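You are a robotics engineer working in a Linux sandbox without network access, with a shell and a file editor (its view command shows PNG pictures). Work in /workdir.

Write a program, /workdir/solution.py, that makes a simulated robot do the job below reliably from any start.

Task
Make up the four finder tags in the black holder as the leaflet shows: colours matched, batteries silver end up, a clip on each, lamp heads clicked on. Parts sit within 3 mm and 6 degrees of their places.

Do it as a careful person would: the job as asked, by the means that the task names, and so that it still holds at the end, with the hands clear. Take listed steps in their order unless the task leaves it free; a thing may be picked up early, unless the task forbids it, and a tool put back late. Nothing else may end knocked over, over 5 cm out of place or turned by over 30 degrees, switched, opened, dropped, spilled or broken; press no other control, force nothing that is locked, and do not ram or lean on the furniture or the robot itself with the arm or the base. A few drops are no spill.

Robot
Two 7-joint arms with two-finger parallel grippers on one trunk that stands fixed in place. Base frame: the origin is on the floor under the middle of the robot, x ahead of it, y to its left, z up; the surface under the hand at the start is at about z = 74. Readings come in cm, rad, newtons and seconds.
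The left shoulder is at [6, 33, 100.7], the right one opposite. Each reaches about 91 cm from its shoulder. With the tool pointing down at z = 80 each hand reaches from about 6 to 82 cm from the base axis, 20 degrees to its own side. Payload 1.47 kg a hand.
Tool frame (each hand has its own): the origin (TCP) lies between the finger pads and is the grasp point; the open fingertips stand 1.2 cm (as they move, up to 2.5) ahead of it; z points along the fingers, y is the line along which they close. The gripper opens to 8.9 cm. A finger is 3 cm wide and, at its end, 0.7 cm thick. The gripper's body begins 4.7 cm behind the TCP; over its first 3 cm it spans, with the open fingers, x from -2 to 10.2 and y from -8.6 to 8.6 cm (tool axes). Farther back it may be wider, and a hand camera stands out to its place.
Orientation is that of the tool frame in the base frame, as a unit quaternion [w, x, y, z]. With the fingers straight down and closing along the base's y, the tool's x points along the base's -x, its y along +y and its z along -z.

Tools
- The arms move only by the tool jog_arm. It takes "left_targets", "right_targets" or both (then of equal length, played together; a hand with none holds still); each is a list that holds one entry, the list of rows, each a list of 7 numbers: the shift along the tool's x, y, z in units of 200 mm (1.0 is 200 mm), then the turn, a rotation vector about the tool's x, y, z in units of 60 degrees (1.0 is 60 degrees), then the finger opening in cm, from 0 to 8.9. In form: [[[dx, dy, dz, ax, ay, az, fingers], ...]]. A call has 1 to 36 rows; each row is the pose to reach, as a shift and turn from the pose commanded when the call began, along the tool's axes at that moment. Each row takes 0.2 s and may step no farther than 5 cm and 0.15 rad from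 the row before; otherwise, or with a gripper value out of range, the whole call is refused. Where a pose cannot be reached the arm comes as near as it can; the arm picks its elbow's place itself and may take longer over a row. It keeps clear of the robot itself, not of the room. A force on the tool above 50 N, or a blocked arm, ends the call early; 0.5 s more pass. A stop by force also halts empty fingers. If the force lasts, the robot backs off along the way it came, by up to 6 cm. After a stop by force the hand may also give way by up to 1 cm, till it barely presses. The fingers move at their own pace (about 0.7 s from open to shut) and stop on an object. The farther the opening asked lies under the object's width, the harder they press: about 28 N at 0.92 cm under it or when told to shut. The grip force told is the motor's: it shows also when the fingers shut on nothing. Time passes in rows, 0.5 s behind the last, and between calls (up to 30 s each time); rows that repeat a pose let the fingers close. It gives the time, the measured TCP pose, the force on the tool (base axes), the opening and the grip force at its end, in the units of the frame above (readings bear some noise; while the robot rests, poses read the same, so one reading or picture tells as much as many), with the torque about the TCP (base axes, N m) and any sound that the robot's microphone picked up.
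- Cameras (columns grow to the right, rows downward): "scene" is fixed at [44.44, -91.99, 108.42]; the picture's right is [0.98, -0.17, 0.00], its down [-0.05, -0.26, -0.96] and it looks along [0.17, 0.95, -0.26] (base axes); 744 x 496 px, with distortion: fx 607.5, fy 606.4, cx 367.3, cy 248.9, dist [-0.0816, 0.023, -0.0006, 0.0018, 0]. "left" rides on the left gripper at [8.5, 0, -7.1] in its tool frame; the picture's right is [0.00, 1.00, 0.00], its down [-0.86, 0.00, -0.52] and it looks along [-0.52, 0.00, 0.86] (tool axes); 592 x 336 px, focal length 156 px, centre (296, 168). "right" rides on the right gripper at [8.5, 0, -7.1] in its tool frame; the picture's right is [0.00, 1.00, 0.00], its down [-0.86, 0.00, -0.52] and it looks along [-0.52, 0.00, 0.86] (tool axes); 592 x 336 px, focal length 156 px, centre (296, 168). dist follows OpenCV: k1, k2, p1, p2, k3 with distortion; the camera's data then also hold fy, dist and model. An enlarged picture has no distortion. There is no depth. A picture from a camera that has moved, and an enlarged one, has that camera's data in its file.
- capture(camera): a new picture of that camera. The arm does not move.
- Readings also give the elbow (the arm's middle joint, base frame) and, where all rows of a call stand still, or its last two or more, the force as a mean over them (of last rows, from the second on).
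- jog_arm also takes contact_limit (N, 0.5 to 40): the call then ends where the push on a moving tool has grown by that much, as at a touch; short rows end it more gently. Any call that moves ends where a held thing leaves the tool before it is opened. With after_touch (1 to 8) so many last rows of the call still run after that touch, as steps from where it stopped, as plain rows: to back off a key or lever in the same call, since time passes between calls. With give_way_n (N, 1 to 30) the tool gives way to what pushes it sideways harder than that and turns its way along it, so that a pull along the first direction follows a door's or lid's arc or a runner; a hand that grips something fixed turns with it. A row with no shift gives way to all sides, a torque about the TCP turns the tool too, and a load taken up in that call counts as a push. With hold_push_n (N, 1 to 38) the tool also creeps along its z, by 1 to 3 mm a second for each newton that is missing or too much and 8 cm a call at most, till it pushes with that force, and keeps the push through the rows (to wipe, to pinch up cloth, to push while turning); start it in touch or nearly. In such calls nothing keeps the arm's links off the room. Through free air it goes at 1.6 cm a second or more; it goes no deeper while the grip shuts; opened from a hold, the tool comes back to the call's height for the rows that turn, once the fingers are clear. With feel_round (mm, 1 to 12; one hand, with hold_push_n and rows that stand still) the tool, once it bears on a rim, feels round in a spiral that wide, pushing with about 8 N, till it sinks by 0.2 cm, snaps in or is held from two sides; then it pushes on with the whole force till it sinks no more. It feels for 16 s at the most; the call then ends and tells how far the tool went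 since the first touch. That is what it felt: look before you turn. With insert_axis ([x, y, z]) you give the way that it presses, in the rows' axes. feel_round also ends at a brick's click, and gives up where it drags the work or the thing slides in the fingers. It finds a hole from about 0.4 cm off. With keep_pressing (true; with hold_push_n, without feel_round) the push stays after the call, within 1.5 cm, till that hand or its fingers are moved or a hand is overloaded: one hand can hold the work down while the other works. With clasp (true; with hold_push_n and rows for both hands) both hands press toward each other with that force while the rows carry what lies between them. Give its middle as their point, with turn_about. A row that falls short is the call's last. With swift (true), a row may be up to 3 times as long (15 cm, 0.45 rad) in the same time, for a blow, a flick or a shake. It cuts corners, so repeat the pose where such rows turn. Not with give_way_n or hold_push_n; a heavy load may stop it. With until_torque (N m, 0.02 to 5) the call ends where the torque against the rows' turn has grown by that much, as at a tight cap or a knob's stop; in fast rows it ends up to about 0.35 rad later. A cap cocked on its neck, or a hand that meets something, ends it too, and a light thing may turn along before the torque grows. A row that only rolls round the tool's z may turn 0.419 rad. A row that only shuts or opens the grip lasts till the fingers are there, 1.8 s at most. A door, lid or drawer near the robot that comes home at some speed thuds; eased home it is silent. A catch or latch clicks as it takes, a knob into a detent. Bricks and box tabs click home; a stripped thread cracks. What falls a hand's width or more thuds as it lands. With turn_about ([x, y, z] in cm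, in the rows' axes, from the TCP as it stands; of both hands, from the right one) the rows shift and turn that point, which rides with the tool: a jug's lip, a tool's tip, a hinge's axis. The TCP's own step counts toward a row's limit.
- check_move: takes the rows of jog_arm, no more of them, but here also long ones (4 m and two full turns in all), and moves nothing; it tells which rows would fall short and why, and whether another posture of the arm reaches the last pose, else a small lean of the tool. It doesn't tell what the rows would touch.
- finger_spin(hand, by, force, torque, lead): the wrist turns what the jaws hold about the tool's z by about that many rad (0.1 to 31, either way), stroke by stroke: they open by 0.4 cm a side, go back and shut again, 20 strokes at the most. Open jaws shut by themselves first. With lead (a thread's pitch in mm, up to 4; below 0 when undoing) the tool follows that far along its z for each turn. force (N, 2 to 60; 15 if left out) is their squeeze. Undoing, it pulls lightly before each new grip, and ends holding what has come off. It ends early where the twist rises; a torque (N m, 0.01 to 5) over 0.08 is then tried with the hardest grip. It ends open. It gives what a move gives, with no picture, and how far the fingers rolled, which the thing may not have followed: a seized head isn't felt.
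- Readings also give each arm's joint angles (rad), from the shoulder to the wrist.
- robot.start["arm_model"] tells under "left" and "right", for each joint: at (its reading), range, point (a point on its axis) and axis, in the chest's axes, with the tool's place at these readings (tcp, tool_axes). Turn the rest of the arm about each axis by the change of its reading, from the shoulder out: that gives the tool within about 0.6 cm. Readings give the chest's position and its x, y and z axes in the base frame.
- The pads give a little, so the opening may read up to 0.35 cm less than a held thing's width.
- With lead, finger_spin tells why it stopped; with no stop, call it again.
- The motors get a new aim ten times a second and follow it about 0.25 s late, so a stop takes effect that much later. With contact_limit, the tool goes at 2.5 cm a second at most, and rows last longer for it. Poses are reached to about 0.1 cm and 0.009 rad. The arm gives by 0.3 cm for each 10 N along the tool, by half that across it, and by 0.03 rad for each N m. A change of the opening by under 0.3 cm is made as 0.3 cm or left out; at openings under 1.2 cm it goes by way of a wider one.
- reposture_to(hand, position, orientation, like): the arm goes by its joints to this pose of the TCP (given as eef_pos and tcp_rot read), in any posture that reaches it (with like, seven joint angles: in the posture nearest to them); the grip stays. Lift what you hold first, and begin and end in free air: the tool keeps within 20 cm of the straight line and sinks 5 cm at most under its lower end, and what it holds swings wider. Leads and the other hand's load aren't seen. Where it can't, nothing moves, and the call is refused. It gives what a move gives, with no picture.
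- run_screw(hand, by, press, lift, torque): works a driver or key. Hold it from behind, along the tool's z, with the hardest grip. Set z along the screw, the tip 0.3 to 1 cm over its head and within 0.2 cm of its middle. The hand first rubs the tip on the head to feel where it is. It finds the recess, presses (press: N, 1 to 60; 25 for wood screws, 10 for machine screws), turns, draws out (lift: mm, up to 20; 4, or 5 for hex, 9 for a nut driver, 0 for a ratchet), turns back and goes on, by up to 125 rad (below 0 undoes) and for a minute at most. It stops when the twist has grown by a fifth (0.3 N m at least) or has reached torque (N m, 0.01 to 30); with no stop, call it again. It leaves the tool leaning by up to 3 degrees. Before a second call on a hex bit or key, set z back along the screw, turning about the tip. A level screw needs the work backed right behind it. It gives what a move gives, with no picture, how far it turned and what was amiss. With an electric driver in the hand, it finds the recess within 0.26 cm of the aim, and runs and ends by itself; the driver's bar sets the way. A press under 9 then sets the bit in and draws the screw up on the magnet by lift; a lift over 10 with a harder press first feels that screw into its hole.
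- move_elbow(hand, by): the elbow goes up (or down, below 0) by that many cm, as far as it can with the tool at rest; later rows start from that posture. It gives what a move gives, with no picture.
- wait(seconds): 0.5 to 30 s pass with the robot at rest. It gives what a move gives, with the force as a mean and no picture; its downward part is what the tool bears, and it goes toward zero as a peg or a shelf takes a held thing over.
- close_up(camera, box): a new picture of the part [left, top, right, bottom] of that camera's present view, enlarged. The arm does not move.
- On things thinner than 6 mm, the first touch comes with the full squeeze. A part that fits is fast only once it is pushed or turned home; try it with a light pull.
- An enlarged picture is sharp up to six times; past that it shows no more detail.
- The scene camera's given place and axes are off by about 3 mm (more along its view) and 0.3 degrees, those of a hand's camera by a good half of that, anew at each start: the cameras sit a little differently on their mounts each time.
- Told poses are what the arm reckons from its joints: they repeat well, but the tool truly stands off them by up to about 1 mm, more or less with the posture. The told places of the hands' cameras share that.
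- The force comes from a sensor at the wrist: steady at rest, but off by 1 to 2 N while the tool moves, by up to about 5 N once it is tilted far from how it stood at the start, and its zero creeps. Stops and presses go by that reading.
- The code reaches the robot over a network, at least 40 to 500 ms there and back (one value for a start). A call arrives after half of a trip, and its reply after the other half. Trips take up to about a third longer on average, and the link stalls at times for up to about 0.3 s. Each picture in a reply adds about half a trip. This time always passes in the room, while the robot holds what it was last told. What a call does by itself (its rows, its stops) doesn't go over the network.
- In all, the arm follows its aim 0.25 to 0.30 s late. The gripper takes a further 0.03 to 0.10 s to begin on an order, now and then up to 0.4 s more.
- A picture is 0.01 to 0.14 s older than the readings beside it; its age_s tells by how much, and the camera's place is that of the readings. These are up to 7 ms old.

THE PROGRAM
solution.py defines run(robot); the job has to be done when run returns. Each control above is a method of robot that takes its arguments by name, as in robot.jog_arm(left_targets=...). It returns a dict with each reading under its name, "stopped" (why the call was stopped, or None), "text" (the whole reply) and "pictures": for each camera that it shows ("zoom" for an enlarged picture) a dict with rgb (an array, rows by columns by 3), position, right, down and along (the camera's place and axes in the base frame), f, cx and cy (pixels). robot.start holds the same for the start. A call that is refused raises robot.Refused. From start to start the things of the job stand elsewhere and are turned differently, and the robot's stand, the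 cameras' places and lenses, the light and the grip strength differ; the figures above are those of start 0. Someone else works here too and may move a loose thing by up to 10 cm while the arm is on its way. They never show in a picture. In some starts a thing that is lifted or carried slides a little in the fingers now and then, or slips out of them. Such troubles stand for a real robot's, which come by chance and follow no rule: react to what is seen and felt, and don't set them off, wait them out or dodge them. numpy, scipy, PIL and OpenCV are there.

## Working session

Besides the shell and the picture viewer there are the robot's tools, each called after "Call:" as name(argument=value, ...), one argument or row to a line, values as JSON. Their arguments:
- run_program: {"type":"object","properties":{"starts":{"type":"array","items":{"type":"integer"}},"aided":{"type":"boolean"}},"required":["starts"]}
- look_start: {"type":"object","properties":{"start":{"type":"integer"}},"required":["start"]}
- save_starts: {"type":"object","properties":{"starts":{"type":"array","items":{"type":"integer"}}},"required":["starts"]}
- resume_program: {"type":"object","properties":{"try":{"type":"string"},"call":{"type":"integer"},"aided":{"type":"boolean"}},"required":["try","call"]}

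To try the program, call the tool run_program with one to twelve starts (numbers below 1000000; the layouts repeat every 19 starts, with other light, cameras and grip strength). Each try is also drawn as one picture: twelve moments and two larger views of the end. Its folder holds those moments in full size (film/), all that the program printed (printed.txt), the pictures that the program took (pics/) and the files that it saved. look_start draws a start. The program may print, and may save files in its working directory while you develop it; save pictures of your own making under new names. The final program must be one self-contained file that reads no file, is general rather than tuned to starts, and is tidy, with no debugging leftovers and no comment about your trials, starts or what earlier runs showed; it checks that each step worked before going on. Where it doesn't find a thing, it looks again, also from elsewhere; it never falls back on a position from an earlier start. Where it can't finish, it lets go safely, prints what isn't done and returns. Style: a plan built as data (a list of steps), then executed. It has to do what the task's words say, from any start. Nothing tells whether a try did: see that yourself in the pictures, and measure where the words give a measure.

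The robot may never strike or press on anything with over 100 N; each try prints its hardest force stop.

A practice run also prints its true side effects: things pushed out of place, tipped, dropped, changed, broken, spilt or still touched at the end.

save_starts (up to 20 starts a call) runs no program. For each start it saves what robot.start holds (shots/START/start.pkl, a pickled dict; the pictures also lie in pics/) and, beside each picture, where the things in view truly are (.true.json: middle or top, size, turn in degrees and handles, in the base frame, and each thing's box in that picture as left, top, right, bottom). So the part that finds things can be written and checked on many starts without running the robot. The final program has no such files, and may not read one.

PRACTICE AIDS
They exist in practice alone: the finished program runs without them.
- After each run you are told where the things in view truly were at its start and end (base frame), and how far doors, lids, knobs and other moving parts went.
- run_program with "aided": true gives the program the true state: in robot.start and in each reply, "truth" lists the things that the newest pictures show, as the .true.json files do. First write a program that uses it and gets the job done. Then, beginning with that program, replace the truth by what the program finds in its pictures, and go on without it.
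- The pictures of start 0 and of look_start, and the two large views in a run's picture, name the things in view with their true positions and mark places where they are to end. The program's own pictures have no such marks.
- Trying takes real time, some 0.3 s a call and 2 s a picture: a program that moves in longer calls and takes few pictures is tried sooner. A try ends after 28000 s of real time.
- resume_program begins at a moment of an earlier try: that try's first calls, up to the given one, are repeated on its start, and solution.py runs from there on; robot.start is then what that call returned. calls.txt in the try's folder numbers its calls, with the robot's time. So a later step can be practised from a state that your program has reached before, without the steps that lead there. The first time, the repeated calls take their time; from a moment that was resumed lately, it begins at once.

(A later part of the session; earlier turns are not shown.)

```bash
cd /workdir && cat src/h_hands.py
```

```text
# ---------------------------------------------------------------- taking and fitting parts

HOVER, SQUEEZE = 4.5, 0.95
FIRM_PUSH, LONGEST_TURN = 30, 60 * DEG
UNMOVED = (0.3, 0.3, 0.06, 0.025, 0.025, 0.2)
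SEATED = (0.15, 0.15, 0.06, 0.03, 0.03, 0.15)
PECKS = ((0, 0), (0, 0), (1, 0), (-1, 0), (0, 1), (0, -1), (2, 0), (-2, 0),
         (1, 1), (-1, -1), (1, -1), (-1, 1), (3, 0), (-3, 0), (2, 1), (-2, -1), (2, -1), (-2, 1), (0, 2), (0, -2))


def faces_handily(shape, at):
    """A lying part is best taken with its top away from the robot, a level clip with its tail toward it."""
    if abs(at[2, 2]) < 0.99:
        return at[0, 2] >= 0.45 * np.hypot(*at[:2, 2])
    return shape is not CLIP or at[0, 0] < 0.1


class Hands(Bench):
    """What the hands do with a part."""

    def fitted(self, kind, colour):
        return next((part for part in self.parts if part.shape is kind.shape and part.tag == colour), None)

    def seat(self, kind, colour):
        """The thing that takes a part, and the part's final pose in that thing's frame."""
        if kind is BARRELS:
            return self.holder, pose((0, HOLE_PLACES[colour], HOLE_FLOOR))
        barrel = self.fitted(BARRELS, colour)
        if kind is CLIPS:
            return barrel, pose(BARREL_SHOULDER * EZ, turn(EZ * np.pi))
        return barrel, pose((BARREL_FLOOR if kind is BATTERIES else BARREL_SHOULDER + RING_HEIGHT) * EZ)

    def release_pose(self, kind, colour):
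        """Where a part is let go; a battery slides the last stretch down its barrel."""
        base, place = self.seat(kind, colour)
        return base.at @ (pose((BARREL_TOP - kind.mouth) * EZ) if kind is BATTERIES else place)

    def terrain_round(self, part, at, *without):
        """The terrain for a hand on a part at a pose; it stays outside what a clip or head slips over."""
        inner = [other for other in self.parts if other.tag and other.at is not None and other.shape is not CLIP
                 and part.shape in (CLIP, HEAD) and np.linalg.norm((other.at - at)[:2, 3]) < 0.8]
        return self.terrain(part, *inner, *without)

    def arm_costs(self):
        return {arm: 0.5 * (arm is not self.arm) for arm in self.arms}

    def options(self, part, *without, breadth=4000, terrain=None):
        return pick_options(part, terrain or self.terrain_round(part, part.at, *without), self.arm_costs(), breadth)

    # ---- taking

    def track(self, part, tool):
        """Check a part's pose from where the hand is, unless it is hidden; returns the tool pose that goes with it."""
        view = self.arm.view(box_round(part.middle, part.shape.radius + 0.6))
        at, support, count = fit([part.shape], [view], part.at, UNMOVED, 0.2, self.things(part))
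        note("track", part.name, support, count, apply(at, part.shape.middle) - part.middle, gap(at, part.at)[1] / DEG)  #dev
        if count < FEW_EDGES:
            return tool
        if support < 0.4 or not same_pose(part.shape, at, part.at, 0.6, 12 * DEG):
            part.doubted = True
            raise Trouble(f"the {part.name} does not lie as it did")
        moved = at @ inverse(part.at) @ tool
        part.at = at
        return shifted(moved, max(tool[2, 3] - 0.03 - moved[2, 3], 0) * EZ)

    def pick(self, move):
        arm, part, width = move.arm, move.part, move.grip.width
        self.use(arm)
        arm.width = width + move.slack
        self.travel(shifted(move.tool, HOVER * EZ))
        self.review()
        part.misses.append(move.tool)
        tool = self.track(part, move.tool)
        arm.go(shifted(tool, (HOVER - 0.5) * EZ))
        arm.follow(arm.line([shifted(tool, 0.6 * EZ)], 0.5) + arm.line_from(shifted(tool, 0.6 * EZ), [tool], 0.2),
                   contact_limit=6)
        if gap(arm.tool, tool)[0] > 0.3:
            part.doubted = True
            raise Trouble(f"the fingers met something beside the {part.name}")
        tool = self.track(part, tool)
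        aside = (tool[:3, 3] - arm.tool[:3, 3]) @ tool[:3, 1]
        if abs(aside) > 0.06:
            arm.go(shifted(arm.tool, aside * tool[:3, 1]), pace=0.3)
        arm.set_fingers(width - SQUEEZE)
        held = inverse(arm.tool) @ part.at
        held = shifted(held, (apply(move.grip.part, part.shape.middle) - apply(held, part.shape.middle))[1] * EY)
        self.load, part.at, part.sure = Load(part, held, width), None, False
        if not width - 0.6 < arm.opening < width + 0.3:
            part.doubted = True
            self.let_go()
            raise Trouble(f"the fingers did not close on the {part.name} as they should")
        part.misses.pop()
        self.measure_load()

    def holds(self):
        return self.arm.opening > self.load.width - 0.6

    def load_box(self):
        part, at, _ = self.load
        return box_round(apply(self.arm.tool @ at, part.shape.middle), part.shape.radius + 0.5)

    def measure_load(self, view=None, thorough=False):
        """Find how the held part sits in the fingers now; returns whether it was seen well."""
        part, at, width = self.load
        if not self.holds():
            raise Trouble(f"the {part.name} has slipped out of the fingers")
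        view = view or self.arm.view(self.load_box())
        found = fit_held(part.shape, view, at, self.things(), thorough)
        note("load", part.name, found.support, found.count, apply(found.at, part.shape.middle) - apply(at, part.shape.middle), turn_vector(found.at[:3, :3] @ at[:3, :3].T) / DEG, held_truth(view, part, found.at))  #dev
        seen = found.support > 0.45 and found.count > FEW_EDGES
        if seen:
            self.load = Load(part, found.at, width)
        return seen

    def let_go(self):
        """Open the fingers a little and go straight up."""
        arm, (part, at, width) = self.arm, self.load
        part.at, self.load = arm.tool @ at, None
        arm.set_fingers(max(width, arm.opening) + 0.8)
        arm.go(shifted(arm.tool, 1.5 * EZ), shifted(arm.tool, 5.5 * EZ), pace=1.2, loosely=True)

    # ---- putting aside

    def free_places(self, part, rests=None, height=0.05):
        """Poses in which to let a part go over a free stretch of the table; its first two rests are the handy ones."""
        ground = self.ground
        room = ground.room(self.things(part))[::10, ::10]
        spots = ground.corner + np.dstack([*np.meshgrid(*map(np.arange, room.shape[::-1])), 0 * room])
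        scores = np.minimum(room, 6) - 0.04 * np.linalg.norm(spots - apply(self.holder.at, (-18, 0, 0)), axis=2)
        handy = [at for rest in rests or RESTS[part.shape][:2] for at in headings(part.shape, rest, 30 * DEG)
                 if faces_handily(part.shape, at)]
        places = []
        for _ in range(3):
            spot = spots[np.unravel_index(scores.argmax(), scores.shape)]
            scores[np.linalg.norm(spots - spot, axis=2) < 9] = -9
            places += [spun(part.shape, shifted(at, spot + height * EZ), 30) for at in handy]
        return np.concatenate(places)

    def put_aside(self, goals):
        """Put the held part down at one of the goals, or else just as it hangs from the hand.

        It is let go a little above the table if the fingers are in the way.
        """
        arm, (part, at, width), terrain = self.arm, self.load, self.terrain()
        hanging = self.free_places(part, [resting(part.shape, at[2, :3])])
        for places, raised in itertools.product((goals, hanging), (0, 0.3, 0.8, 1.6)):
            cost, index = best_setting(arm, at, width, places + pose(raised * EZ) - np.eye(4), terrain)
            if np.isfinite(cost):
                break
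        else:
            raise Trouble(f"there is no way to put the {part.name} down")
        self.travel(shifted(places[index] @ inverse(at), (2.5 + raised) * EZ))
        self.measure_load(thorough=True)
        tool = places[index] @ inverse(self.load.at)
        lowest = apply(tool, hand_points(round(arm.opening, 1)))[:, 2].min()
        tool = shifted(tool, max(self.ground.level + 0.2 - lowest, 0) * EZ)
        arm.go(shifted(tool, 1.2 * EZ), pace=1.0)
        arm.follow(arm.line([tool], 0.15), contact_limit=4)
        part.asides += 1
        part.doubted = True
        self.let_go()

    def push(self, move):
        """Slide a part that the fingers can't get round into the open."""
        arm, part = move.arm, move.part
        self.use(arm)
        arm.width = 0
        self.travel(shifted(move.tool, HOVER * EZ))
        self.review()
        part.asides += 1
        part.sure, part.doubted = False, True
        arm.follow(arm.line([move.tool], 0.3), contact_limit=4)
        if gap(arm.tool, move.tool)[0] < 0.5:
            arm.nudge(move.shift, 0.25, contact_limit=5)
            part.at = shifted(part.at, (arm.tool - move.tool)[:3, 3] * (1, 1, 0) - 0.5 * unit(move.shift))
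            arm.nudge(-0.6 * unit(move.shift))
        arm.go(shifted(arm.tool, 6 * EZ), pace=1.2, loosely=True)

    # ---- fitting

    def stand_off(self, tool, base, mouth):
        """A tool pose near the given one that shows the base clearly, and the held part against the bare table."""
        part, at, width = self.load
        back = unit(np.cross(tool[:3, 1], EZ))
        poses = np.array([shifted(tool, up * EZ + away * back + side * tool[:3, 1])
                          for up, away, side in itertools.product((0, 3), (5, 0, -3, -6, -9), (0, -5, 5))])
        poses[:, 2, 3] += np.maximum(self.terrain().lift(poses, self.carried()), 0)
        costs = self.arm.chain.solve(poses)[1] + 0.1 * np.linalg.norm(poses[:, :3, 3] - tool[:3, 3], axis=1)
        for k, at_tool in enumerate(poses):
            eye, load = (at_tool @ self.arm.mount)[:3, 3], Thing("load", part.shape, at=at_tool @ at)
            hand = Thing("hand", hand_shape(round(width, 1)), at=at_tool)
            edges = apply(base.at, base.shape.edges(apply(inverse(base.at), eye))[0])
            edges = edges[np.linalg.norm(edges - mouth, axis=1) < 4.5]
            hiders = [hand, load] + in_the_way(eye, mouth, 3, self.things(base))
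            costs[k] += 6 * (1 - unhidden(eye, edges, hiders).mean())
            rays = load.points[::17] - eye
            behind = eye + rays * ((self.ground.level - eye[2]) / np.minimum(rays[:, 2:], -0.1))
            bare = self.ground.bare[self.ground.cells(behind)] & unhidden(eye, behind, [self.holder])
            costs[k] += 2.5 * (1 - bare.mean()) + 2 * angle_between(eye - mouth, EZ)
        note("  stand off", poses[costs.argmin()][:3, 3] - tool[:3, 3], costs.min())  #dev
        return poses[costs.argmin()]

    def measure_base(self, base, view, least):
        """Find where the holder or a barrel stands, as this camera sees it from here; returns whether it does."""
        part, at, _ = self.load
        others = self.things(base) + [Thing("load", part.shape, at=view.tool @ at)]
        found = fit_closely(base, view, SEATED[:3] + (0.002, 0.002, 0.003) if base is self.holder else SEATED, others)
        note("base", base.name, found.support, found.count, apply(found.at, base.shape.middle) - base.middle, found.at[:2, 2] / DEG)  #dev
        if found.support < least or found.count < 25:
            return False
        base.at, base.seen_from = found.at if base is self.holder else self.upright(found.at), view.eye
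        return True

    def upright(self, at):
        """A barrel's pose, turned about its axis so that it faces as the holder does."""
        return pose(at[:3, 3], frame(at[:3, 2], self.holder.at[:3, 0]))

    def best_spin(self, kind, colour, inertia):
        """How a held part is best turned about its axis when it is fitted."""
        part, at, width = self.load
        goal = self.release_pose(kind, colour)
        goals = spun(kind.shape, goal)
        cost, index = best_setting(self.arm, at, width, goals, self.terrain_round(part, goal), inertia)
        note("  setting", cost, index)  #dev
        if not np.isfinite(cost):
            raise Trouble(f"the {part.name} can't be fitted as it is held")
        return inverse(goal) @ goals[index]

    def insert(self, kind, colour):
        """Bring the held part over its seat, feel it in and let go."""
        arm, part, base = self.arm, self.load.part, self.seat(kind, colour)[0]
        goal = self.release_pose(kind, colour) @ self.best_spin(kind, colour, 0.1)
        mouth, clear = apply(goal, kind.mouth * EZ), kind.mouth + kind.overhang + 1
        self.travel(self.stand_off(shifted(goal @ inverse(self.load.at), clear * EZ), base, mouth))
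        if not self.measure_load(thorough=True):
            raise Trouble(f"it is not clear how the {part.name} is held")
        if not self.measure_base(base, arm.view(box_round(mouth - 1.5 * EZ, 4.5 if kind is BARRELS else 3.2)), 0.45):
            base.doubted = True
            raise Trouble(f"the {base.name} is not where it was")
        spin = self.best_spin(kind, colour, 1.5)
        goal = self.release_pose(kind, colour) @ spin
        tool = goal @ inverse(self.load.at)
        self.travel(shifted(tool, clear * goal[:3, 2]))
        if arm.follow(arm.line([shifted(tool, (kind.mouth + 0.4) * goal[:3, 2])], 0.2), contact_limit=4):
            arm.nudge(0.4 * goal[:3, 2])
        arm.snapped, rims = False, []
        for offset in PECKS:
            rim = max(rims, default=kind.mouth - 0.1)
            short = self.peck(kind, colour, spin, offset, np.clip(kind.mouth - rim, -0.3, 0.5))
            if short < min(rim - 0.3, 0.45):
                break
            rims.append(short)
            arm.nudge(max(kind.mouth + 0.35 - short, 0.3) * goal[:3, 2], 0.2)
        else:
            raise Trouble(f"the {part.name} did not go in")
        part.tag = colour
        self.let_go()
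        part.clicked = kind is HEADS and arm.snapped

    def peck(self, kind, colour, spin, offset, deeper):
        """Aim anew from just over the seat, and try it lightly; returns how far short of its place the part stops.

        offset is a trial shift along and across the line of sight, in units of the part's play.
        A seat whose rim is felt deeper than it was seen also lies farther along the line of sight.
        """
        arm, part, base = self.arm, self.load.part, self.seat(kind, colour)[0]
        mouth = apply(self.release_pose(kind, colour), kind.mouth * EZ)
        view = arm.view(np.vstack([self.load_box(), box_round(mouth - EZ, 2.5)]))
        if not self.measure_load(view):
            raise Trouble(f"it is not clear how the {part.name} is held")
        self.measure_base(base, view, 0.6)
        goal = self.release_pose(kind, colour) @ spin
        axes = frame(goal[:3, 2], mouth - base.seen_from)
        farther = deeper * np.tan(min(angle_between(base.seen_from - mouth, axes[:, 2]), 35 * DEG))
        axis, aside = axes[:, 2], axes[:, :2] @ (kind.play * np.array(offset) + (farther, 0))
        tool = shifted(goal @ inverse(self.load.at), aside)

        def short():
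            return (arm.tool - tool)[:3, 3] @ axis

        arm.align(shifted(tool, max(short(), kind.mouth + 0.3) * axis), axis)
        note("  start error", offset, (arm.tool - tool)[:3, 3] @ axes, gap(arm.tool, tool)[1] / DEG)  #dev
        beyond = 0 if kind is BATTERIES else 0.35
        arm.nudge(-(short() + beyond) * axis, 0.1, contact_limit=kind.touch)
        note("  short", (arm.tool - tool)[:3, 3] @ axes)  #dev
        if 0.3 < short() < kind.mouth - 0.45:
            arm.nudge(-(short() + beyond) * axis, 0.1, contact_limit=10)
            note("  short after push", (arm.tool - tool)[:3, 3] @ axes)  #dev
        if not self.holds():
            raise Trouble(f"the {part.name} has slipped out of the fingers")
        return short()

    def press_pose(self, head):
        """An arm, and the tool pose at which its shut fingertips touch the top of a head."""
        top, tools, costs = apply(head.at, HEAD_TOP * EZ), [], []
        for angle, lean in itertools.product(np.arange(0, 360, 30) * DEG, np.array([0, 12, -12, 24, -24, 36]) * DEG):
            rotation = frame(-EZ, heading(angle)) @ turn(EY * lean)
            lower_edge = -np.sign(round(rotation[2, 0], 3))
            tools.append(pose(top - rotation @ (lower_edge, 0, tip_reach(0)), rotation))
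            costs.append(8 * abs(lean))
        tools = np.array(tools)
        raised = tools + pose(EZ) - np.eye(4)
        costs += self.terrain().cost(raised, hand_points(0))
        totals = np.array([costs + arm.chain.solve(raised)[1] + 1.5 * (arm is not self.arm) for arm in self.arms])
        side, best = np.unravel_index(totals.argmin(), totals.shape)
        if not np.isfinite(totals[side, best]):
            raise OutOfReach(f"the {head.name} can't be pressed from above")
        return self.arms[side], tools[best]

    def click(self, head):
        """Press a head from above with the shut fingertips, ever harder till it snaps home."""
        arm, touching = self.press_pose(head)
        self.use(arm)
        arm.width, arm.snapped = 0, False
        self.travel(shifted(touching, EZ))
        unloaded = arm.force[2]
        arm.nudge(-1.8 * EZ, 0.15, contact_limit=3)
        for _ in range(20):
            head.clicked = arm.snapped or arm.force[2] - unloaded > FIRM_PUSH
            height = arm.tool[2, 3] - touching[2, 3]
            if head.clicked or height < -0.8:
                break
            arm.follow([shifted(touching, (height - 0.35) * EZ)] * 2)
        note("  pressed down", arm.snapped, arm.force, (arm.tool - touching)[:3, 3], touching)  #dev
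        arm.go(shifted(arm.tool, 6 * EZ), pace=1.0, loosely=True)

    def twist(self, clip):
        """By how much a clip at this pose is turned from having its tail over the colour patch."""
        tail = -clip[:3, 0] @ self.holder.at[:3, :3]
        return np.arctan2(tail[1], tail[0])

    def straighten(self, clip):
        """Turn a fitted clip round its barrel's neck, or the whole tag once its head is on."""
        part = self.fitted(HEADS, clip.tag) or clip
        terrain = self.terrain_round(part, part.at)

        def turned(tool, at):
            return turned_about(tool, at[:3, 3], -np.clip(self.twist(at), -LONGEST_TURN, LONGEST_TURN) * EZ)

        def cost(move):
            end = turned(move.tool, clip.at)[None]
            return move.cost + terrain.cost(end, hand_points(3.4))[0] + move.arm.chain.solve(end)[1][0]

        moves = [move for move in self.options(part) if move.grip.part[2, 2] < -0.6 and not move.grip.rough]
        if not moves:
            raise OutOfReach("a clip can't be straightened")
        self.pick(min(moves[:40], key=cost))
        arm = self.arm
        end = turned(arm.aim, arm.tool @ self.load.at if part is clip else clip.at)
        arm.follow(arm.line([end], 0.5), contact_limit=15)
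        self.let_go()
```

```bash
cd /workdir && cat src/i_job.py
```

```text
# ---------------------------------------------------------------- the job

EASY, HARD, DEAREST = 5.0, 9.0, 22.0
MOST_TWIST = 3.5 * DEG
MOST_ASIDES, ROUNDS = 7, 24
Step = namedtuple("Step", "action kind colour patient", defaults=(None, None, True))


class Later(Exception):
    """A step is best left till others have made room."""


class Hopeless(Exception):
    """Trying a step again will not help."""


class Job(Hands):
    """The steps of the job.  An action does the next thing that its step needs, and tells whether it is done."""

    # ---- choosing what to take, and how

    def loose(self, kind, colour):
        """The parts that would do for a tag; the table is searched till there is one."""
        for shift in SURVEY_SHIFTS + (None,):
            parts = [part for part in self.parts if part.shape is kind.shape and part.at is not None
                     and not part.tag and part.colour in (None, colour)]
            if parts:
                return parts
            if shift:
                self.survey(shift)
        raise Hopeless(f"no {kind.name} for the {colour} tag is to be seen")

    def choose(self, kind, colour, patient):
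        """The next move for a step, and whether it fits the part or only puts one aside."""
        goal = self.release_pose(kind, colour)
        parts = sorted(self.loose(kind, colour), key=lambda part: gap(part.at, goal)[0] - 100 * part.sure)
        best, options = None, {}
        for part in parts:
            options[part] = self.options(part, breadth=900 if patient else 4000)
            best = self.fitting(part, options[part], goal, best.cost if best else DEAREST) or best
            if best and best.cost < EASY:
                return best, True
        note("  not easy", best and best.cost, [len(o) and round(float(o[0].cost), 1) for o in options.values()])  #dev
        if patient:
            raise Later()
        aside = None
        for part in parts:
            limit = aside.cost if aside else best.cost - 4 if best else DEAREST
            move = self.aside(part, options[part], limit, anyhow=not best)
            if move:
                after, move = self.steer(move, goal)
                aside = move if not best or after < best.cost - 2 else aside
        cost = (aside or best).cost if aside or best else DEAREST
        if cost > HARD:
            aside = self.clear_round(parts, goal, cost - 3) or self.push_free(parts, cost - HARD) or aside
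        if not (aside or best):
            for part in parts:
                part.doubted = True
            raise Trouble(f"there is no way to take a {kind.name} for the {colour} tag")
        return (aside, False) if aside else (best, True)

    def fitting(self, part, options, goal, limit):
        """The best move by which a part is fitted straight away."""
        exact = [move for move in options if not move.grip.rough]
        return best_move(exact, spun(part.shape, goal), self.terrain_round(part, goal), limit)

    def aside(self, part, options, limit, anyhow=False):
        """The best move that lays a part down handily.

        If anyhow, it may also be let go early, turned only part of the way, or just taken to where there is room.
        """
        if not options or part.asides >= MOST_ASIDES:
            return None
        ways = [(None, 0.05, 0)]
        if anyhow:
            ways += [(None, 0.8, 3), ([resting(part.shape, -part.at[2, :3])], 0.05, 6 + 3 * part.asides)]
            ways += [(RESTS[CLIP][:5], height, 4 + 3 * height) for height in (0.8, 1.6) if part.shape is CLIP]
        best = None
        for rests, height, extra in ways:
            move = best_move(options, self.free_places(part, rests, height), self.terrain(part), limit - extra)
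            if move:
                best, limit = move, move.cost + extra
        return best

    def steer(self, move, goal):
        """What it will cost to fit a part once a move has put it aside, and that move without its dead ends."""
        part, places, terrain = move.part, move.goals, self.terrain(move.part)
        after = DEAREST
        for tried in range(12 if part.shape in ROUND else 1):
            cost, index = best_setting(move.arm, move.grip.part, move.grip.width, places, terrain)
            if tried and cost > EASY:
                break
            laid = Thing(part.name, part.shape, part.colour, places[index])
            then = self.fitting(part, self.options(laid, part), goal, after)
            if then:
                after, move = then.cost, move._replace(goals=places)
            places = places[[not same_pose(part.shape, at, laid.at, 0.5, 5 * DEG) for at in places]]
            if after < HARD or not len(places):
                break
        return after, move

    def neighbours(self, point, radius):
        """The loose parts round a point, the nearest first."""
        distances = {part: np.linalg.norm((part.middle - point)[:2]) for part in self.parts
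                     if part.at is not None and not part.tag and part.shape is not BATTERY}
        return sorted((part for part in distances if distances[part] < radius), key=distances.get)

    def clear_round(self, parts, goal, limit):
        """A move that takes away a loose part, if one of these could then be had for less than limit."""
        for part in parts:
            near = [other for other in self.neighbours(part.middle, 8) if other is not part]
            freed = self.options(part, *near) if near else []
            if self.fitting(part, freed, goal, limit) or self.aside(part, freed, limit):
                for other in near:
                    move = self.aside(other, self.options(other), limit)
                    if move:
                        return move
        return None

    def push_free(self, parts, limit):
        """A push that brings one of these parts into the open, if it costs less than limit."""
        pushes = [best_push(part, self.things(part), self.ground, self.arm_costs())
                  for part in parts if part.asides < MOST_ASIDES]
        return min((push for push in pushes if push and push.cost < limit), key=lambda push: push.cost, default=None)

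    def clear_hole(self, colour, patient):
        """A move that takes away a clip or a head which a tag in this hole would box in."""
        tags = {other: Thing("tag", TAG_ROOM, at=self.holder.at @ pose(HOLE_PLACES[other] * EY))
                for other in COLOURS if other == colour or self.fitted(BARRELS, other)}
        barrels = [part for part in self.parts if part.shape is BARREL]
        for part in self.neighbours(tags[colour].middle, 8):
            if part.shape is not BARREL:
                terrain = Terrain(self.ground, self.things(part, *barrels) + list(tags.values()))
                later = self.aside(part, self.options(part, terrain=terrain), DEAREST)
                cost = later.cost if later else DEAREST
                note("  near the hole", part.name, cost)  #dev
                move = self.aside(part, self.options(part), cost - 1.5) if cost > EASY else None
                if move:
                    return move
                if not later and patient:
                    raise Later()
        return None

    # ---- checking

    def verify(self, part, view=None):
        """See that a fitted part sits as it should, and mend what can be mended in place."""
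        kind, colour = KINDS[part.shape], part.tag
        base, place = self.seat(kind, colour)
        part.at = home = base.at @ place
        part.sure, others = False, self.things(part)

        def is_home(quality, at):
            off = (at - home)[:3, 3] if kind is CLIPS else apply(at, part.shape.middle) - part.middle
            note("verify", part.name, quality, off, self.twist(at) / DEG if kind is CLIPS else "")  #dev
            return quality > 0.42 and np.hypot(*off[:2]) < 0.45 and abs(off[2]) < (0.9 if kind is BATTERIES else 0.45)

        def is_twisted(at):
            return kind is CLIPS and abs(self.twist(at)) > MOST_TWIST

        def measure(views, heights):
            starts = [shifted(home, up * EZ) for up in heights]
            quality, at = best_fit(part, views, starts, (0.15, 0.15, 0.2, 0.03, 0.03, 0.2), 0.2, others)
            return find_tail(part, views, at, others) if kind is CLIPS else (quality, at, True)

        quality, at, plain = measure([view or self.arm.view(box_round(part.middle, part.shape.radius + 1))], [0])
        if not (is_home(quality, at) and plain) or is_twisted(at):
            views = self.close_views(part.middle, part.shape.radius + 2, part, slants=(40, 30, 50, 15))
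            quality, at, _ = measure(views, np.arange(0, kind.mouth + 0.8, 0.35))
            if not is_home(quality, at):
                fault = f"the {kind.name} does not sit in the {colour} tag"
                if any(other.clicked for other in self.parts if other.tag == colour):
                    raise Hopeless(fault)
                cocked = pin_down(part, views, part.middle, part.points[:, 2].min() - 0.3, others)
                quality, at = max((quality, at), cocked, key=lambda item: item[0])
                for other in self.parts:
                    if other is part or (kind is BARRELS and other.tag == colour):
                        self.lose(other)
                if quality > 0.45:
                    part.at, part.sure = at, True
                raise Trouble(fault)
        part.at = self.upright(at) if kind is BARRELS else at
        part.sure = part.clicked if kind is HEADS else not is_twisted(at)
        if not part.sure:
            part.mends += 1
            if part.mends > 6:
                raise Hopeless(f"the {kind.name} of the {colour} tag can't be set right")
            (self.click if kind is HEADS else self.straighten)(part)

    # ---- after trouble

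    def recover(self):
        """Free the hand, and learn how things lie now."""
        if self.load:
            self.free_hand()
        if self.holder.doubted:
            self.holder.doubted = self.ground.charted = False
            self.survey()
        for part in self.parts:
            doubted, part.doubted = part.doubted and part.at is not None, False
            if doubted and part.tag:
                self.verify(part)
            elif doubted:
                self.inspect(part)
        self.find_lost()

    def free_hand(self):
        arm, (part, at, width) = self.arm, self.load
        arm.follow([arm.tool] * 2)
        if part.tag:
            self.let_go()
        elif self.holds():
            arm.go(shifted(arm.tool, 3 * EZ), pace=0.5, loosely=True)
            self.put_aside(self.free_places(part))
        else:
            fell, kind, self.load = arm.tool @ at, KINDS[part.shape], None
            arm.set_fingers(width + 0.8)
            arm.go(shifted(arm.tool, 4 * EZ), loosely=True)
            part.last_seen = fell[:3, 3]
            for colour in [part.colour] if part.colour else COLOURS:
                if self.ready(kind, colour) and not self.fitted(kind, colour) \
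                        and np.linalg.norm((fell - self.release_pose(kind, colour))[:2, 3]) < 1.5:
                    part.tag = colour
                    self.verify(part)

    # ---- the actions

    def look_round(self, step):
        if self.holder.at is None:
            self.arm = None
            for arm in self.arms:
                self.park(arm)
            self.find_holder()
            self.ground = Ground(self.holder)
        self.survey()
        return True

    def ready(self, kind, colour):
        """Whether a tag is ready for a part: a head shuts it for good, so all else must be there first."""
        before = {BARREL: [], HEAD: [BARRELS, BATTERIES, CLIPS]}.get(kind.shape, [BARRELS])
        return self.holder.at is not None and all(self.fitted(other, colour) for other in before)

    def fit(self, step):
        kind, colour = step.kind, step.colour
        if not self.ready(kind, colour):
            raise Hopeless(f"the {colour} tag is not ready for its {kind.name}")
        part = self.fitted(kind, colour)
        if part:
            self.verify(part)
            return part.sure
        move = self.clear_hole(colour, step.patient) if kind is BARRELS else None
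        move, fits = (move, False) if move else self.choose(kind, colour, step.patient)
        if move.part.shape is CLIP and not move.part.sure:
            self.inspect(move.part)
            return False
        if isinstance(move, Push):
            note("PUSH", colour, move.part.name, move.arm.side, move.cost, move.tool, move.shift)  #dev
            self.push(move)
            return False
        note("MOVE", colour, move.part.name, move.arm.side, "fit" if fits else "aside", move.cost, move.tool, "lean", np.degrees(np.arctan2(move.grip.part[0, 2], -move.grip.part[2, 2])), move.slack, "spin", np.degrees(np.arcsin(move.grip.part[1, 0])))  #dev
        self.pick(move)
        if fits:
            self.insert(kind, colour)
        else:
            self.put_aside(move.goals)
        return False

    def check(self, step):
        """Look at a tag that should be made up as far as a kind of part, and make good what it lacks."""
        kinds = list(KINDS.values())
        kinds = kinds[:kinds.index(step.kind) + 1]
        for kind in kinds:
            if not self.fitted(kind, step.colour):
                self.fit(Step(Job.fit, kind, step.colour, patient=False))
                return False
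        shown = [self.fitted(kind, step.colour) for kind in kinds[-2:]]
        clip = self.fitted(CLIPS, step.colour)
        self.look_from(*self.viewpoint(clip.middle, 19.5, (40, 30, 50, 15), clip))
        view = self.arm.view(np.vstack([box_round(part.middle, part.shape.radius + 0.5) for part in shown]))
        for part in shown:
            self.verify(part, view)
            if not part.sure:
                return False
        return True

    def carry_out(self, step):
        troubles = []
        for _ in range(ROUNDS):
            try:
                self.recover()
                if step.action(self, step):
                    return
            except (Later, Hopeless):
                raise
            except Exception as trouble:
                note("TROUBLE", trouble, "" if isinstance(trouble, Trouble) else "BUG " + traceback.format_exc())  #dev
                troubles.append(str(trouble)[:100])
                if troubles.count(troubles[-1]) > 4:
                    raise Hopeless(troubles[-1]) from trouble
                print(f"{troubles[-1]}; trying again")
        raise Hopeless("a step went wrong too often")

    def withdraw(self):
        """Put down what is still held, and take the hands away from the work."""
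            if self.load:
                self.free_hand()
        with contextlib.suppress(Trouble, self.robot.Refused):
            if self.load:
                self.arm.nudge(-30 * EZ, 0.5, contact_limit=4)
                self.let_go()
            if self.arm:
                self.rise()
                self.look_from(*self.viewpoint(self.holder.middle, 38, (25, 12, 38)))

    def report(self):
        lacking = [f"{kind.name} of the {colour} tag" for colour in COLOURS for kind in KINDS.values()
                   if not (self.fitted(kind, colour) and self.fitted(kind, colour).sure)]
        print("Not done: " + ", ".join(lacking) if lacking else "All four tags are made up.")


# A battery that has fallen over is taken last, so the batteries end at the red tag, which a level hand reaches best.
PLAN = ([Step(Job.look_round)]
        + [Step(Job.fit, BARRELS, colour) for colour in COLOURS]
        + [Step(Job.fit, BATTERIES, colour) for colour in reversed(COLOURS)]
        + [Step(Job.fit, CLIPS, colour) for colour in COLOURS]
        + [Step(Job.check, CLIPS, colour) for colour in COLOURS]
        + [Step(Job.fit, HEADS, colour) for colour in COLOURS]
        + [Step(Job.check, HEADS, colour) for colour in COLOURS])


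def execute(job, plan):
    """Carry out the steps in order; one that is put off goes behind the others of its stage."""
    steps = list(plan)
    while steps:
        step = steps.pop(0)
        try:
            job.carry_out(step)
        except Later:
            stage = sum(other.action is step.action and other.kind is step.kind for other in steps)
            steps.insert(stage, step._replace(patient=False))
        except Hopeless as reason:
            note("HOPELESS", reason)  #dev
            print(reason)


def run(robot):
    job = Job(robot)
    DEV['job'] = job  #dev
    try:
        execute(job, PLAN)
    finally:
        job.withdraw()
        job.report()
```

```bash
cd /workdir && cat dev/t25.py && cat dev/t19.py && cat dev/exp_drop.py && cat dev/sub.py && cat build.py && cat tmp/R1
```

```text
exec(open('/workdir/dev/lib.py').read())
import re
start=pickle.load(open('runs/038_start107/start.pkl','rb'))
ch={s[0]:Chain(start,s) for s in ('left','right')}
parked={}
for s,y in (('l',55),('r',-55)):
    pq=ch[s].solve(pose((25,y,102),frame(-EZ))[None])[0]; P=ch[s].forward(pq)[1][0]
    parked[s]=[np.linspace(a,b,15) for a,b in ((P[0]-27*EZ,P[0]),(P[0],P[3]),(P[3],P[4]))]
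rows=[]
for f in sorted(glob.glob('runs/0[23]*/log.txt')):
    for l in open(f):
        m=re.match(r'\s+#(\d+) (\w+) (\w) .* q \[(.*?)\](.*)',l)
        if not m: continue
        q=np.array([float(x) for x in m[4].split(',')]); s=m[3]
        why=re.search(r'would meet (the [\w ]+?)[;)]',m[5])
        rows.append((f.split('/')[1],s,q,why[1] if why else ''))
import collections; print(collections.Counter(r[3] for r in rows))
out=[]
for s in 'lr':
    R=[r for r in rows if r[1]==s]; Q=np.array([r[2] for r in R]); tools,P,_=ch[s].forward(Q)
    segs=parked['r' if s=='l' else 'l']
    pts=np.stack([P[:,5],P[:,6],tools[:,:3,3]-12*tools[:,:3,2]],1)
    D=np.stack([np.linalg.norm(pts[:,:,None]-g,axis=3).min(2) for g in segs],2)
    seen=set()
    for r,d,p,t in zip(R,D,P,tools):
        key=(r[3],tuple(np.round(p[5]/3)))
        if (r[3] or d.min()<21.5) and key not in seen:
            seen.add(key); out.append((d.min(),r[0],s,r[3] or '-',np.round(d.min(1),0),d.min(0).argmin(),np.round(p[5],0),np.round(t[:3,3],0)))
for o in sorted(out,key=lambda o:o[0]): print(round(o[0],1),*o[1:])
# planner sim with one part dropped at its first pick: python dev/t19.py KIND SEED REPS RUN...
exec(open('/workdir/dev/t11.py').read())
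import io
DEV['echo']=False
kind={'b':BARRELS,'y':BATTERIES,'c':CLIPS,'h':HEADS}[sys.argv[1]]
def first_view(run):
    v=0
    for l in open('runs/%s/log.txt'%run):
        if l.startswith('   view'): v=int(l.split()[1])
        if l.startswith('MOVE'): return v+1
def drop(j,p,rng):
    home=p.middle; p.at=None
    rests={BARREL:[RESTS[BARREL][1]],BATTERY:[RESTS[BATTERY][1]],HEAD:[RESTS[HEAD][0]],CLIP:RESTS[CLIP]}[p.shape]
    busy=cv2.dilate(j.ground.raster(j.things()),disc(0.1,CELL))
    while True:
        s=home+rng.uniform()*(j.holder.middle-home)+rng.normal(0,6,3); s[2]=j.ground.level
        at=shifted(pose(rotation=turn(EZ*rng.uniform(0,2*np.pi)))@rests[rng.integers(len(rests))],s); P=apply(at,p.shape.points)
        if j.ground.bare[j.ground.cells(P)].all() and not busy[j.ground.cells(P)].any(): break
    p.at=at
def simulate(run,seed):
    rng=np.random.default_rng([seed,int(run.split('start')[1])]); j=offline(run,first_view(run)); out=[]; st=dict(n=int(rng.integers(4)),move=None)
    j.load=None
    if any(p.at is None for p in j.parts): return None
    for p in j.parts: p.sure=True
    def desc(m): g=m.grip.part; return '%s %.1f a%d'%(m.arm.side[0],m.cost,np.degrees(np.arctan2(g[0,2],-g[2,2])))
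    def pick(m): j.arm=m.arm; st['move']=m
    def insert(k,c):
        m=st['move']
        if k is kind:
            st['n']-=1
            if st['n']==-1: drop(j,m.part,rng); out.append('DROP %s %s z%s'%(c,np.round((m.part.middle-j.holder.middle)[:2]).tolist(),np.round(m.part.at[:2,2],1).tolist())); st['part']=m.part; raise Trouble('slip')
        b,p=j.seat(k,c); m.part.at=b.at@p; m.part.tag=c
        if m.part is st.get('part') or m.cost>6: out.append('fit %s %s'%(c,desc(m)))
    def put_aside(goals):
        m=st['move']; p=m.part; p.at=goals[best_setting(m.arm,m.grip.part,m.grip.width,goals,j.terrain(p))[1]].copy(); p.asides+=1
        p.at[2,3]-=p.points[:,2].min()-j.ground.level
        if p.shape is CLIP and p.at[2,2]>.99: r=RESTS[CLIP][0]; p.at=pose(np.r_[p.middle[:2],j.ground.level],turn(EZ*(np.arctan2(p.at[1,0],p.at[0,0])-np.arctan2(r[1,0],r[0,0]))))@r
        out.append('aside %s %s ->%s %s'%(p.name,desc(m),np.round((p.middle-j.holder.middle)[:2]).astype(int).tolist(),np.round(p.at[:3,2],1).tolist()))
    def push(m): j.arm=m.arm; m.part.at=shifted(m.part.at,m.shift-.5*unit(m.shift)); m.part.asides+=1; out.append('push %s %.1f'%(m.part.name,m.cost))
    def verify(p,view=None): p.sure=True
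    def inspect(p): p.sure=True
    j.pick,j.insert,j.put_aside,j.push,j.verify,j.inspect=pick,insert,put_aside,push,verify,inspect
    j.survey=lambda s=0:None; j.recover=lambda:None
    kinds=list(KINDS.values()); t0=time.time()
    for k in kinds[:kinds.index(kind)]:
        for c in COLOURS:
            p=next(p for p in j.parts if p.shape is k.shape and not p.tag and p.colour in (None,c)); b,pl=j.seat(k,c); p.at=b.at@pl; p.tag=c
    buf=io.StringIO()
    with contextlib.redirect_stdout(buf): execute(j,[s for s in PLAN if s.action is Job.fit and s.kind is kind])
    ok=all(j.fitted(kind,c) for c in COLOURS)
    bugs={l for l in buf.getvalue().split('\n') if l and not l.startswith(('slip','there is no way'))}
    print('ok  ' if ok else 'FAIL',run[4:],seed,'x%.0f'%j.holder.middle[0],' | '.join(out),'%.0fs'%(time.time()-t0),bugs or '',flush=True)
    return j
if __name__=='__main__':
    for rep in range(int(sys.argv[3])):
        for run in sys.argv[4:]: simulate(run,int(sys.argv[2])+rep)
def dropping_travel(job, target, loosely=False):
    """Let one part of each kind go early in its first carry."""
    if 'rng' not in DEV:
        DEV['rng'] = np.random.default_rng(int(abs(job.robot.start['left_eef_pos'][0] * 100 + job.robot.start['right_eef_pos'][1] * 1000)))
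        DEV['count'] = {shape: int(DEV['rng'].integers(0, 4)) for shape in KINDS}
    if job.load and not job.load.part.tag and not DEV.get('carried'):
        DEV['carried'] = True
        shape = job.load.part.shape; DEV['count'][shape] -= 1
        if DEV['count'][shape] == -1:
            arm = job.arm; k = int(DEV['rng'].integers(1, 6))
            poses = arm.line([*job.route(target), target], 2.5)[:k + 3]
            rows = arm.rows(poses)
            for row in rows[0][k:]: row[6] = job.load.width + 0.6
            arm.read(job.robot.jog_arm(**{arm.side + '_targets': rows}), poses[-1])
            arm.go(shifted(arm.tool, 4 * EZ), loosely=True)
            arm.set_fingers(job.load.width - SQUEEZE)
            note('DROP', job.load.part.name, k, poses[min(k + 1, len(poses) - 1)])
            DEV['troubles'] = DEV.get('troubles', 0) - 2
            raise Trouble('dropped on purpose: ' + job.load.part.name)
    if not job.load: DEV['carried'] = False
    return _travel(job, target, loosely)
_travel = Bench.travel
Bench.travel = dropping_travel
def sub(p,*pairs):
    s=open(p).read()
    for a,b in pairs:
        assert s.count(a)==1,(p,a,s.count(a))
        s=s.replace(a,b)
    open(p,'w').write(s)
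"""python build.py [final | dev | path/to/experiment.py]"""
import glob,sys
def source(dev=True,extra=None):
    s=''.join(open(f).read() for f in sorted(glob.glob('/workdir/src/*.py')))
    if extra: s+='\n\n'+open(extra).read()
    if not dev: return ''.join(l for l in s.splitlines(True) if not l.rstrip().endswith('#dev'))
    if 'def run(' not in s: s+='\nrun=None\n'
    return s+open('/workdir/dev/devhooks.py').read()
if __name__=='__main__':
    m=sys.argv[1] if len(sys.argv)>1 else 'dev'
    s=source(m!='final',m if m.endswith('.py') else None); compile(s,'solution.py','exec')
    open('/workdir/solution.py','w').write(s); print(m,len(s.splitlines()),'lines')
033_start136 033_start137 033_start138 033_start139 033_start140 033_start141 033_start142 033_start143 033_start144
```

```bash
cd /workdir && for r in 038_start104 038_start107 038_start102; do echo == $r; cat runs/$r/printed.txt | cut -c1-200 | head -60; done
```

```text
== 038_start104
dropped on purpose: clip; trying again
dropped on purpose: yellow barrel; trying again
the left arm was stopped: stopped in row 7 (left hand): the held thing left the tool; the commanded ; trying again
dropped on purpose: battery; trying again
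the right arm fell short; trying again
the right arm fell short; trying again
the right arm fell short; trying again
the right arm fell short; trying again
there is no way to take a clip for the blue tag; trying again
there is no way to take a clip for the blue tag; trying again
there is no way to take a clip for the blue tag; trying again
there is no way to take a clip for the blue tag; trying again
there is no way to take a clip for the blue tag
Not done: lamp head of the red tag, lamp head of the yellow tag, lamp head of the green tag, clip of the blue tag, lamp head of the blue tag
cut by the dev guard
== 038_start107
dropped on purpose: blue barrel; trying again
dropped on purpose: battery; trying again
dropped on purpose: clip; trying again
the right arm fell short; trying again
the right arm fell short; trying again
the right arm fell short; trying again
the right arm fell short; trying again
the right arm fell short
Not done: lamp head of the red tag, lamp head of the yellow tag, lamp head of the green tag, clip of the blue tag, lamp head of the blue tag
cut by the dev guard
== 038_start102
dropped on purpose: green barrel; trying again
it is not clear how the battery is held; trying again
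dropped on purpose: battery; trying again
dropped on purpose: blue lamp head; trying again
dropped on purpose: clip; trying again
All four tags are made up.
```

```bash
cd /workdir && python dev/t25.py | head -70; cat dev/devhooks.py
```

```text
Counter({'': 32661, 'the other arm': 69})
14.4 024_start63 l - [18. 14. 16.] 2 [  9. -12. 135.] [ 18. -19. 112.]
14.6 020_start36 l - [15. 16. 16.] 2 [ 16. -24. 120.] [ 23. -36.  99.]
14.9 035_start157 l - [15. 16. 18.] 2 [ 17. -24. 124.] [ 25. -35. 102.]
15.1 020_start36 l the other arm [15. 15. 15.] 1 [ 15. -24. 118.] [ 23. -36.  97.]
15.3 024_start63 l the other arm [17. 15. 16.] 1 [ 10. -11. 131.] [ 18. -19. 108.]
15.4 031_start126 l - [16. 15. 16.] 1 [ 17. -25. 117.] [ 26. -33.  94.]
16.0 035_start157 l - [17. 16. 16.] 0 [ 18. -23. 115.] [ 25. -35.  94.]
16.1 031_start126 l - [16. 17. 18.] 2 [ 15. -18. 128.] [ 24. -26. 105.]
16.3 027_start86 l - [16. 26. 29.] 0 [ 20. -25.  92.] [ 41. -14.  81.]
16.5 027_start86 l - [17. 26. 29.] 0 [ 20. -25.  96.] [ 41. -14.  84.]
16.6 027_start86 l - [17. 26. 29.] 0 [ 20. -25.  91.] [ 41. -14.  79.]
16.7 038_start104 r - [17. 24. 26.] 2 [ 17.  23. 119.] [ 38.  19. 104.]
16.8 038_start104 r the other arm [17. 22. 25.] 1 [ 18.  24. 112.] [38. 19. 96.]
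16.8 038_start104 r - [17. 22. 25.] 1 [ 18.  24. 112.] [38. 19. 96.]
16.9 031_start126 l the other arm [17. 17. 18.] 2 [ 15. -18. 124.] [ 24. -26. 101.]
16.9 038_start104 r the other arm [17. 23. 25.] 1 [ 18.  23. 113.] [38. 19. 96.]
16.9 038_start104 r - [17. 23. 25.] 1 [ 18.  23. 113.] [38. 19. 96.]
16.9 027_start86 l the other arm [17. 27. 29.] 0 [ 21. -25.  97.] [ 41. -14.  85.]
17.1 038_start104 r - [17. 23. 25.] 1 [ 18.  23. 116.] [ 38.  19. 100.]
17.2 038_start107 r - [17. 21. 24.] 0 [14. 18. 91.] [37. 17. 80.]
17.3 038_start107 r - [17. 21. 24.] 0 [13. 17. 92.] [37. 17. 81.]
17.6 020_start30 l the other arm [19. 18. 19.] 0 [ 18. -18. 112.] [ 26. -23.  88.]
17.8 038_start108 r - [18. 18. 19.] 2 [ 17.  20. 122.] [26. 25. 98.]
17.9 038_start108 r the other arm [18. 18. 18.] 1 [ 18.  20. 118.] [26. 25. 94.]
18.1 038_start101 l - [18. 19. 19.] 2 [ 18. -20. 125.] [ 23. -27. 100.]
18.1 038_start101 l the other arm [20. 18. 19.] 1 [ 14. -13. 124.] [ 23. -20. 101.]
18.1 038_start106 l - [18. 22. 25.] 0 [ 16. -18.  95.] [ 35. -13.  78.]
18.2 038_start106 l the other arm [18. 22. 25.] 0 [ 16. -18.  97.] [ 35. -13.  80.]
18.2 033_start146 r the other arm [21. 18. 19.] 0 [ 19.  16. 108.] [26. 24. 85.]
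18.3 038_start105 r the other arm [18. 26. 29.] 0 [ 20.  22. 102.] [41. 14. 89.]
18.4 027_start70 r the other arm [20. 18. 19.] 1 [ 17.  16. 118.] [26. 24. 95.]
18.4 038_start106 l - [18. 23. 25.] 0 [ 17. -18.  97.] [ 35. -13.  79.]
18.4 038_start101 l - [19. 18. 19.] 1 [ 14. -13. 128.] [ 23. -20. 105.]
18.4 038_start106 l - [18. 22. 25.] 0 [ 17. -18.  94.] [ 35. -13.  77.]
18.5 038_start104 r the other arm [19. 24. 26.] 0 [22. 23. 99.] [38. 19. 79.]
18.5 020_start31 l - [20. 19. 19.] 1 [ 18. -19. 120.] [ 24. -27.  96.]
18.5 031_start125 l the other arm [21. 19. 19.] 0 [ 18. -14. 110.] [ 26. -22.  87.]
18.5 033_start136 r - [19. 26. 29.] 0 [18. 19. 98.] [37.  7. 84.]
18.6 027_start79 r - [19. 26. 29.] 0 [19. 20. 93.] [37.  7. 79.]
18.6 027_start70 r the other arm [20. 19. 19.] 0 [ 19.  17. 108.] [27. 24. 85.]
18.6 038_start101 l the other arm [19. 19. 19.] 1 [ 18. -20. 120.] [ 24. -27.  96.]
18.6 038_start105 r - [19. 26. 29.] 0 [21. 22. 90.] [42. 14. 77.]
18.6 027_start79 r - [19. 26. 29.] 0 [19. 19. 97.] [37.  7. 84.]
18.7 027_start79 r the other arm [19. 27. 30.] 1 [ 19.  19. 103.] [37.  7. 90.]
18.7 038_start105 r - [19. 26. 29.] 0 [21. 22. 96.] [42. 14. 83.]
18.7 038_start101 l - [19. 19. 19.] 1 [ 18. -20. 120.] [ 24. -27.  96.]
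18.7 033_start146 r - [20. 19. 19.] 1 [ 17.  17. 121.] [26. 24. 98.]
18.8 020_start34 l the other arm [20. 19. 19.] 1 [ 16. -14. 120.] [ 25. -21.  97.]
18.8 027_start79 r - [19. 27. 29.] 0 [19. 19. 94.] [37.  7. 81.]
18.9 020_start30 l the other arm [20. 19. 20.] 0 [ 19. -17. 109.] [ 27. -22.  85.]
18.9 027_start70 r - [20. 19. 19.] 1 [ 17.  16. 120.] [26. 24. 97.]
18.9 020_start34 l - [20. 19. 20.] 1 [ 16. -14. 121.] [ 25. -21.  98.]
19.0 038_start101 l the other arm [22. 19. 20.] 0 [ 17. -13. 109.] [ 24. -21.  85.]
19.0 023_start51 r - [23. 19. 20.] 0 [ 18.  13. 107.] [26. 23. 84.]
19.1 038_start104 r the other arm [19. 25. 27.] 0 [ 22.  23. 102.] [39. 17. 83.]
19.1 038_start105 r - [19. 27. 29.] 0 [21. 21. 94.] [42. 13. 81.]
19.1 020_start30 l - [19. 19. 20.] 1 [ 17. -17. 122.] [ 26. -22.  98.]
19.3 020_start34 l the other arm [22. 19. 20.] 0 [ 18. -14. 109.] [ 26. -21.  85.]
19.3 038_start101 l - [22. 19. 20.] 1 [ 17. -13. 117.] [ 24. -21.  93.]
19.5 020_start34 l - [22. 19. 20.] 0 [ 19. -15. 108.] [ 28. -23.  85.]
19.5 020_start30 l - [20. 19. 20.] 1 [ 19. -17. 117.] [ 27. -22.  93.]
19.7 027_start70 r - [21. 20. 20.] 1 [ 19.  16. 116.] [27. 24. 93.]
19.8 023_start53 l - [20. 21. 21.] 1 [ 23. -24. 106.] [ 31. -36.  84.]
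19.8 022_start41 l - [22. 20. 21.] 2 [ 25. -21. 125.] [ 34. -39. 107.]
19.8 020_start34 l - [22. 20. 20.] 1 [ 18. -14. 116.] [ 26. -21.  92.]
19.8 035_start153 l the other arm [20. 20. 21.] 0 [ 20. -20. 109.] [ 33. -27.  88.]
19.9 031_start125 l - [21. 20. 20.] 1 [ 17. -14. 121.] [ 26. -21.  98.]
19.9 038_start104 r - [20. 25. 27.] 1 [ 22.  23. 111.] [39. 16. 93.]
20.0 023_start53 l - [20. 22. 23.] 2 [ 23. -24. 119.] [ 31. -36.  98.]


# ---------------------------------------------------------------- development hooks
import pickle, time, os, traceback
DEV = dict(n=0, calls=0, t0=time.time(), truth=None, live=False)
def fmt(a):
    if isinstance(a, np.ndarray):
        if a.shape == (4, 4): return fmt(a[:3, 3]) + 'z' + fmt(a[:3, 2]) + 'x' + fmt(a[:3, 0])
        return '[' + ' '.join('%.3f' % v if abs(v) < 10 else '%.2f' % v for v in a.ravel()) + ']'
    if isinstance(a, (float, np.floating)): return '%.3f' % a
    return str(a)
def note(*a):
    line = ' '.join(fmt(x) for x in a)
    if line.startswith(('TROUBLE', 'HOPELESS')): DEV['troubles'] = DEV.get('troubles', 0) + (1 if line[0] == 'T' else 10)
    if DEV['live']:
        with open('log.txt', 'a') as f: print(line, file=f)
    elif DEV.get('echo', True): print(line)
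def keep(view, picture, arm):
    view.number = DEV['n']; DEV['n'] += 1
    if DEV['live']:
        pickle.dump(dict(picture=picture, mount=arm.mount, opening=arm.opening, tint=arm.tint, side=arm.side, truth=DEV['truth'], state=state()), open('v%03d.pkl' % view.number, 'wb'))
        note('   view', view.number, 'f', int(view.focal))
def state():
    j = DEV.get('job')
    return j and dict(at=[t.at for t in j.fixtures + j.parts], tag=[t.tag for t in j.fixtures + j.parts], extra=[{k: v for k, v in t.__dict__.items() if k not in ('shape', 'at', 'tag')} for t in j.fixtures + j.parts], load=j.load and (j.parts.index(j.load.part), j.load.at, j.load.width))
def restore(robot, n):
    """A job in the state it had at view n of the resumed try."""
    job = Job(robot); DEV['job'] = job; run = '/workdir/runs/' + RESUME
    for k in range(n + 1):
        d = pickle.load(open('%s/v%03d.pkl' % (run, k), 'rb')); arm = job.arms[d['side'] == 'right']
        arm.mount, arm.tint = d['mount'], d['tint']; arm.calibrated = not np.allclose(arm.mount, MOUNT)
    st = d['state']; job.arm = arm
    for t, at, tag in zip(job.fixtures + job.parts, st['at'], st['tag']): t.at, t.tag = at, tag
    for t, ex in zip(job.fixtures + job.parts, st.get('extra', ())): t.__dict__.update(ex)
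    for a in job.arms: a.read(robot.now); a.width = a.opening
    if st['load']: job.load = Load(job.parts[st['load'][0]], *st['load'][1:]); arm.width = job.load.width - SQUEEZE
    job.ground = Ground(job.holder)
    if os.path.exists(run + '/ground.npz'): job.ground.__dict__.update(np.load(run + '/ground.npz')); job.ground.charted = True; keep_ground(job.ground)
    return job
def keep_ground(g):
    if DEV['live']: np.savez_compressed('ground.npz', top=g.top, bare=g.bare, clutter=g.clutter, corner=g.corner)
def held_truth(view, part, at):
    w = view.tool @ at; p = part.shape.points @ w[:3, :3].T + w[:3, 3]; c = apply(w, part.shape.middle)
    ts = [t for t in DEV['truth'] or () if t['name'].endswith(KINDS[part.shape].name)]
    if not ts: return ''
    t = min(ts, key=lambda t: np.linalg.norm(t['centre'] - c))
    return 'true-est(tool) ' + fmt((t['centre'] - c) @ view.tool[:3, :3]) + ' tilt %s vs %.1f' % (t['tilt'], np.degrees(np.arccos(np.clip(w[2, 2], -1, 1))))
class Guard(BaseException): pass
class Logged:
    def __init__(s, robot):
        s.robot = robot; s.start = robot.start; s.Refused = robot.Refused; DEV['live'] = True; DEV['truth'] = robot.start.get('truth')
        pickle.dump(robot.start, open('start.pkl', 'wb'))
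    @classmethod
    def resumed(cls, robot, run):
        s = cls(robot); s.now = robot.start; s.start = pickle.load(open('/workdir/runs/%s/start.pkl' % run, 'rb')); pickle.dump(s.start, open('start.pkl', 'wb')); return s
    def __getattr__(s, name):
        def call(**kw):
            DEV['calls'] += 1
            if DEV['calls'] == 1150 or (DEV.get('troubles', 0) > 9 and not DEV.get('cut')): DEV['cut'] = True; raise Guard()
            r = getattr(s.robot, name)(**kw)
            if r.get('truth'): DEV['truth'] = r['truth']
            if name not in ('capture', 'close_up', 'check_move'):
                h = kw.get('hand') or ('left' if 'left_targets' in kw else 'right')
                rows = kw.get(h + '_targets', [[]])[0]
                extra = [l for l in r['text'].split('\n') if not l.startswith(('left_', 'right_', 'chest', 'time', 'truth', 'left joints', 'right joints'))]
                note('   #%d' % DEV['calls'], name[:3], h[0], len(rows), {k: v for k, v in kw.items() if k not in ('hand', 'position', 'orientation', 'like') and 'targets' not in k} or '', 't', r['time'], r[h + '_eef_pos'], 'w', r[h + '_opening'], 'g', r[h + '_grip_force'], 'F', r[h + '_contact_force'], 'q', np.round(r[h + '_joint angles'], 2).tolist(), r['stopped'] or '', ' | '.join(extra)[:300])
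            return r
        return call
_run = run
def run(robot):
    try: _run(Logged.resumed(robot, globals()['RESUME']) if 'RESUME' in globals() else Logged(robot))
    except Guard: print('cut by the dev guard')
    finally: note('real seconds', time.time() - DEV['t0'], 'cpu', time.process_time())
```

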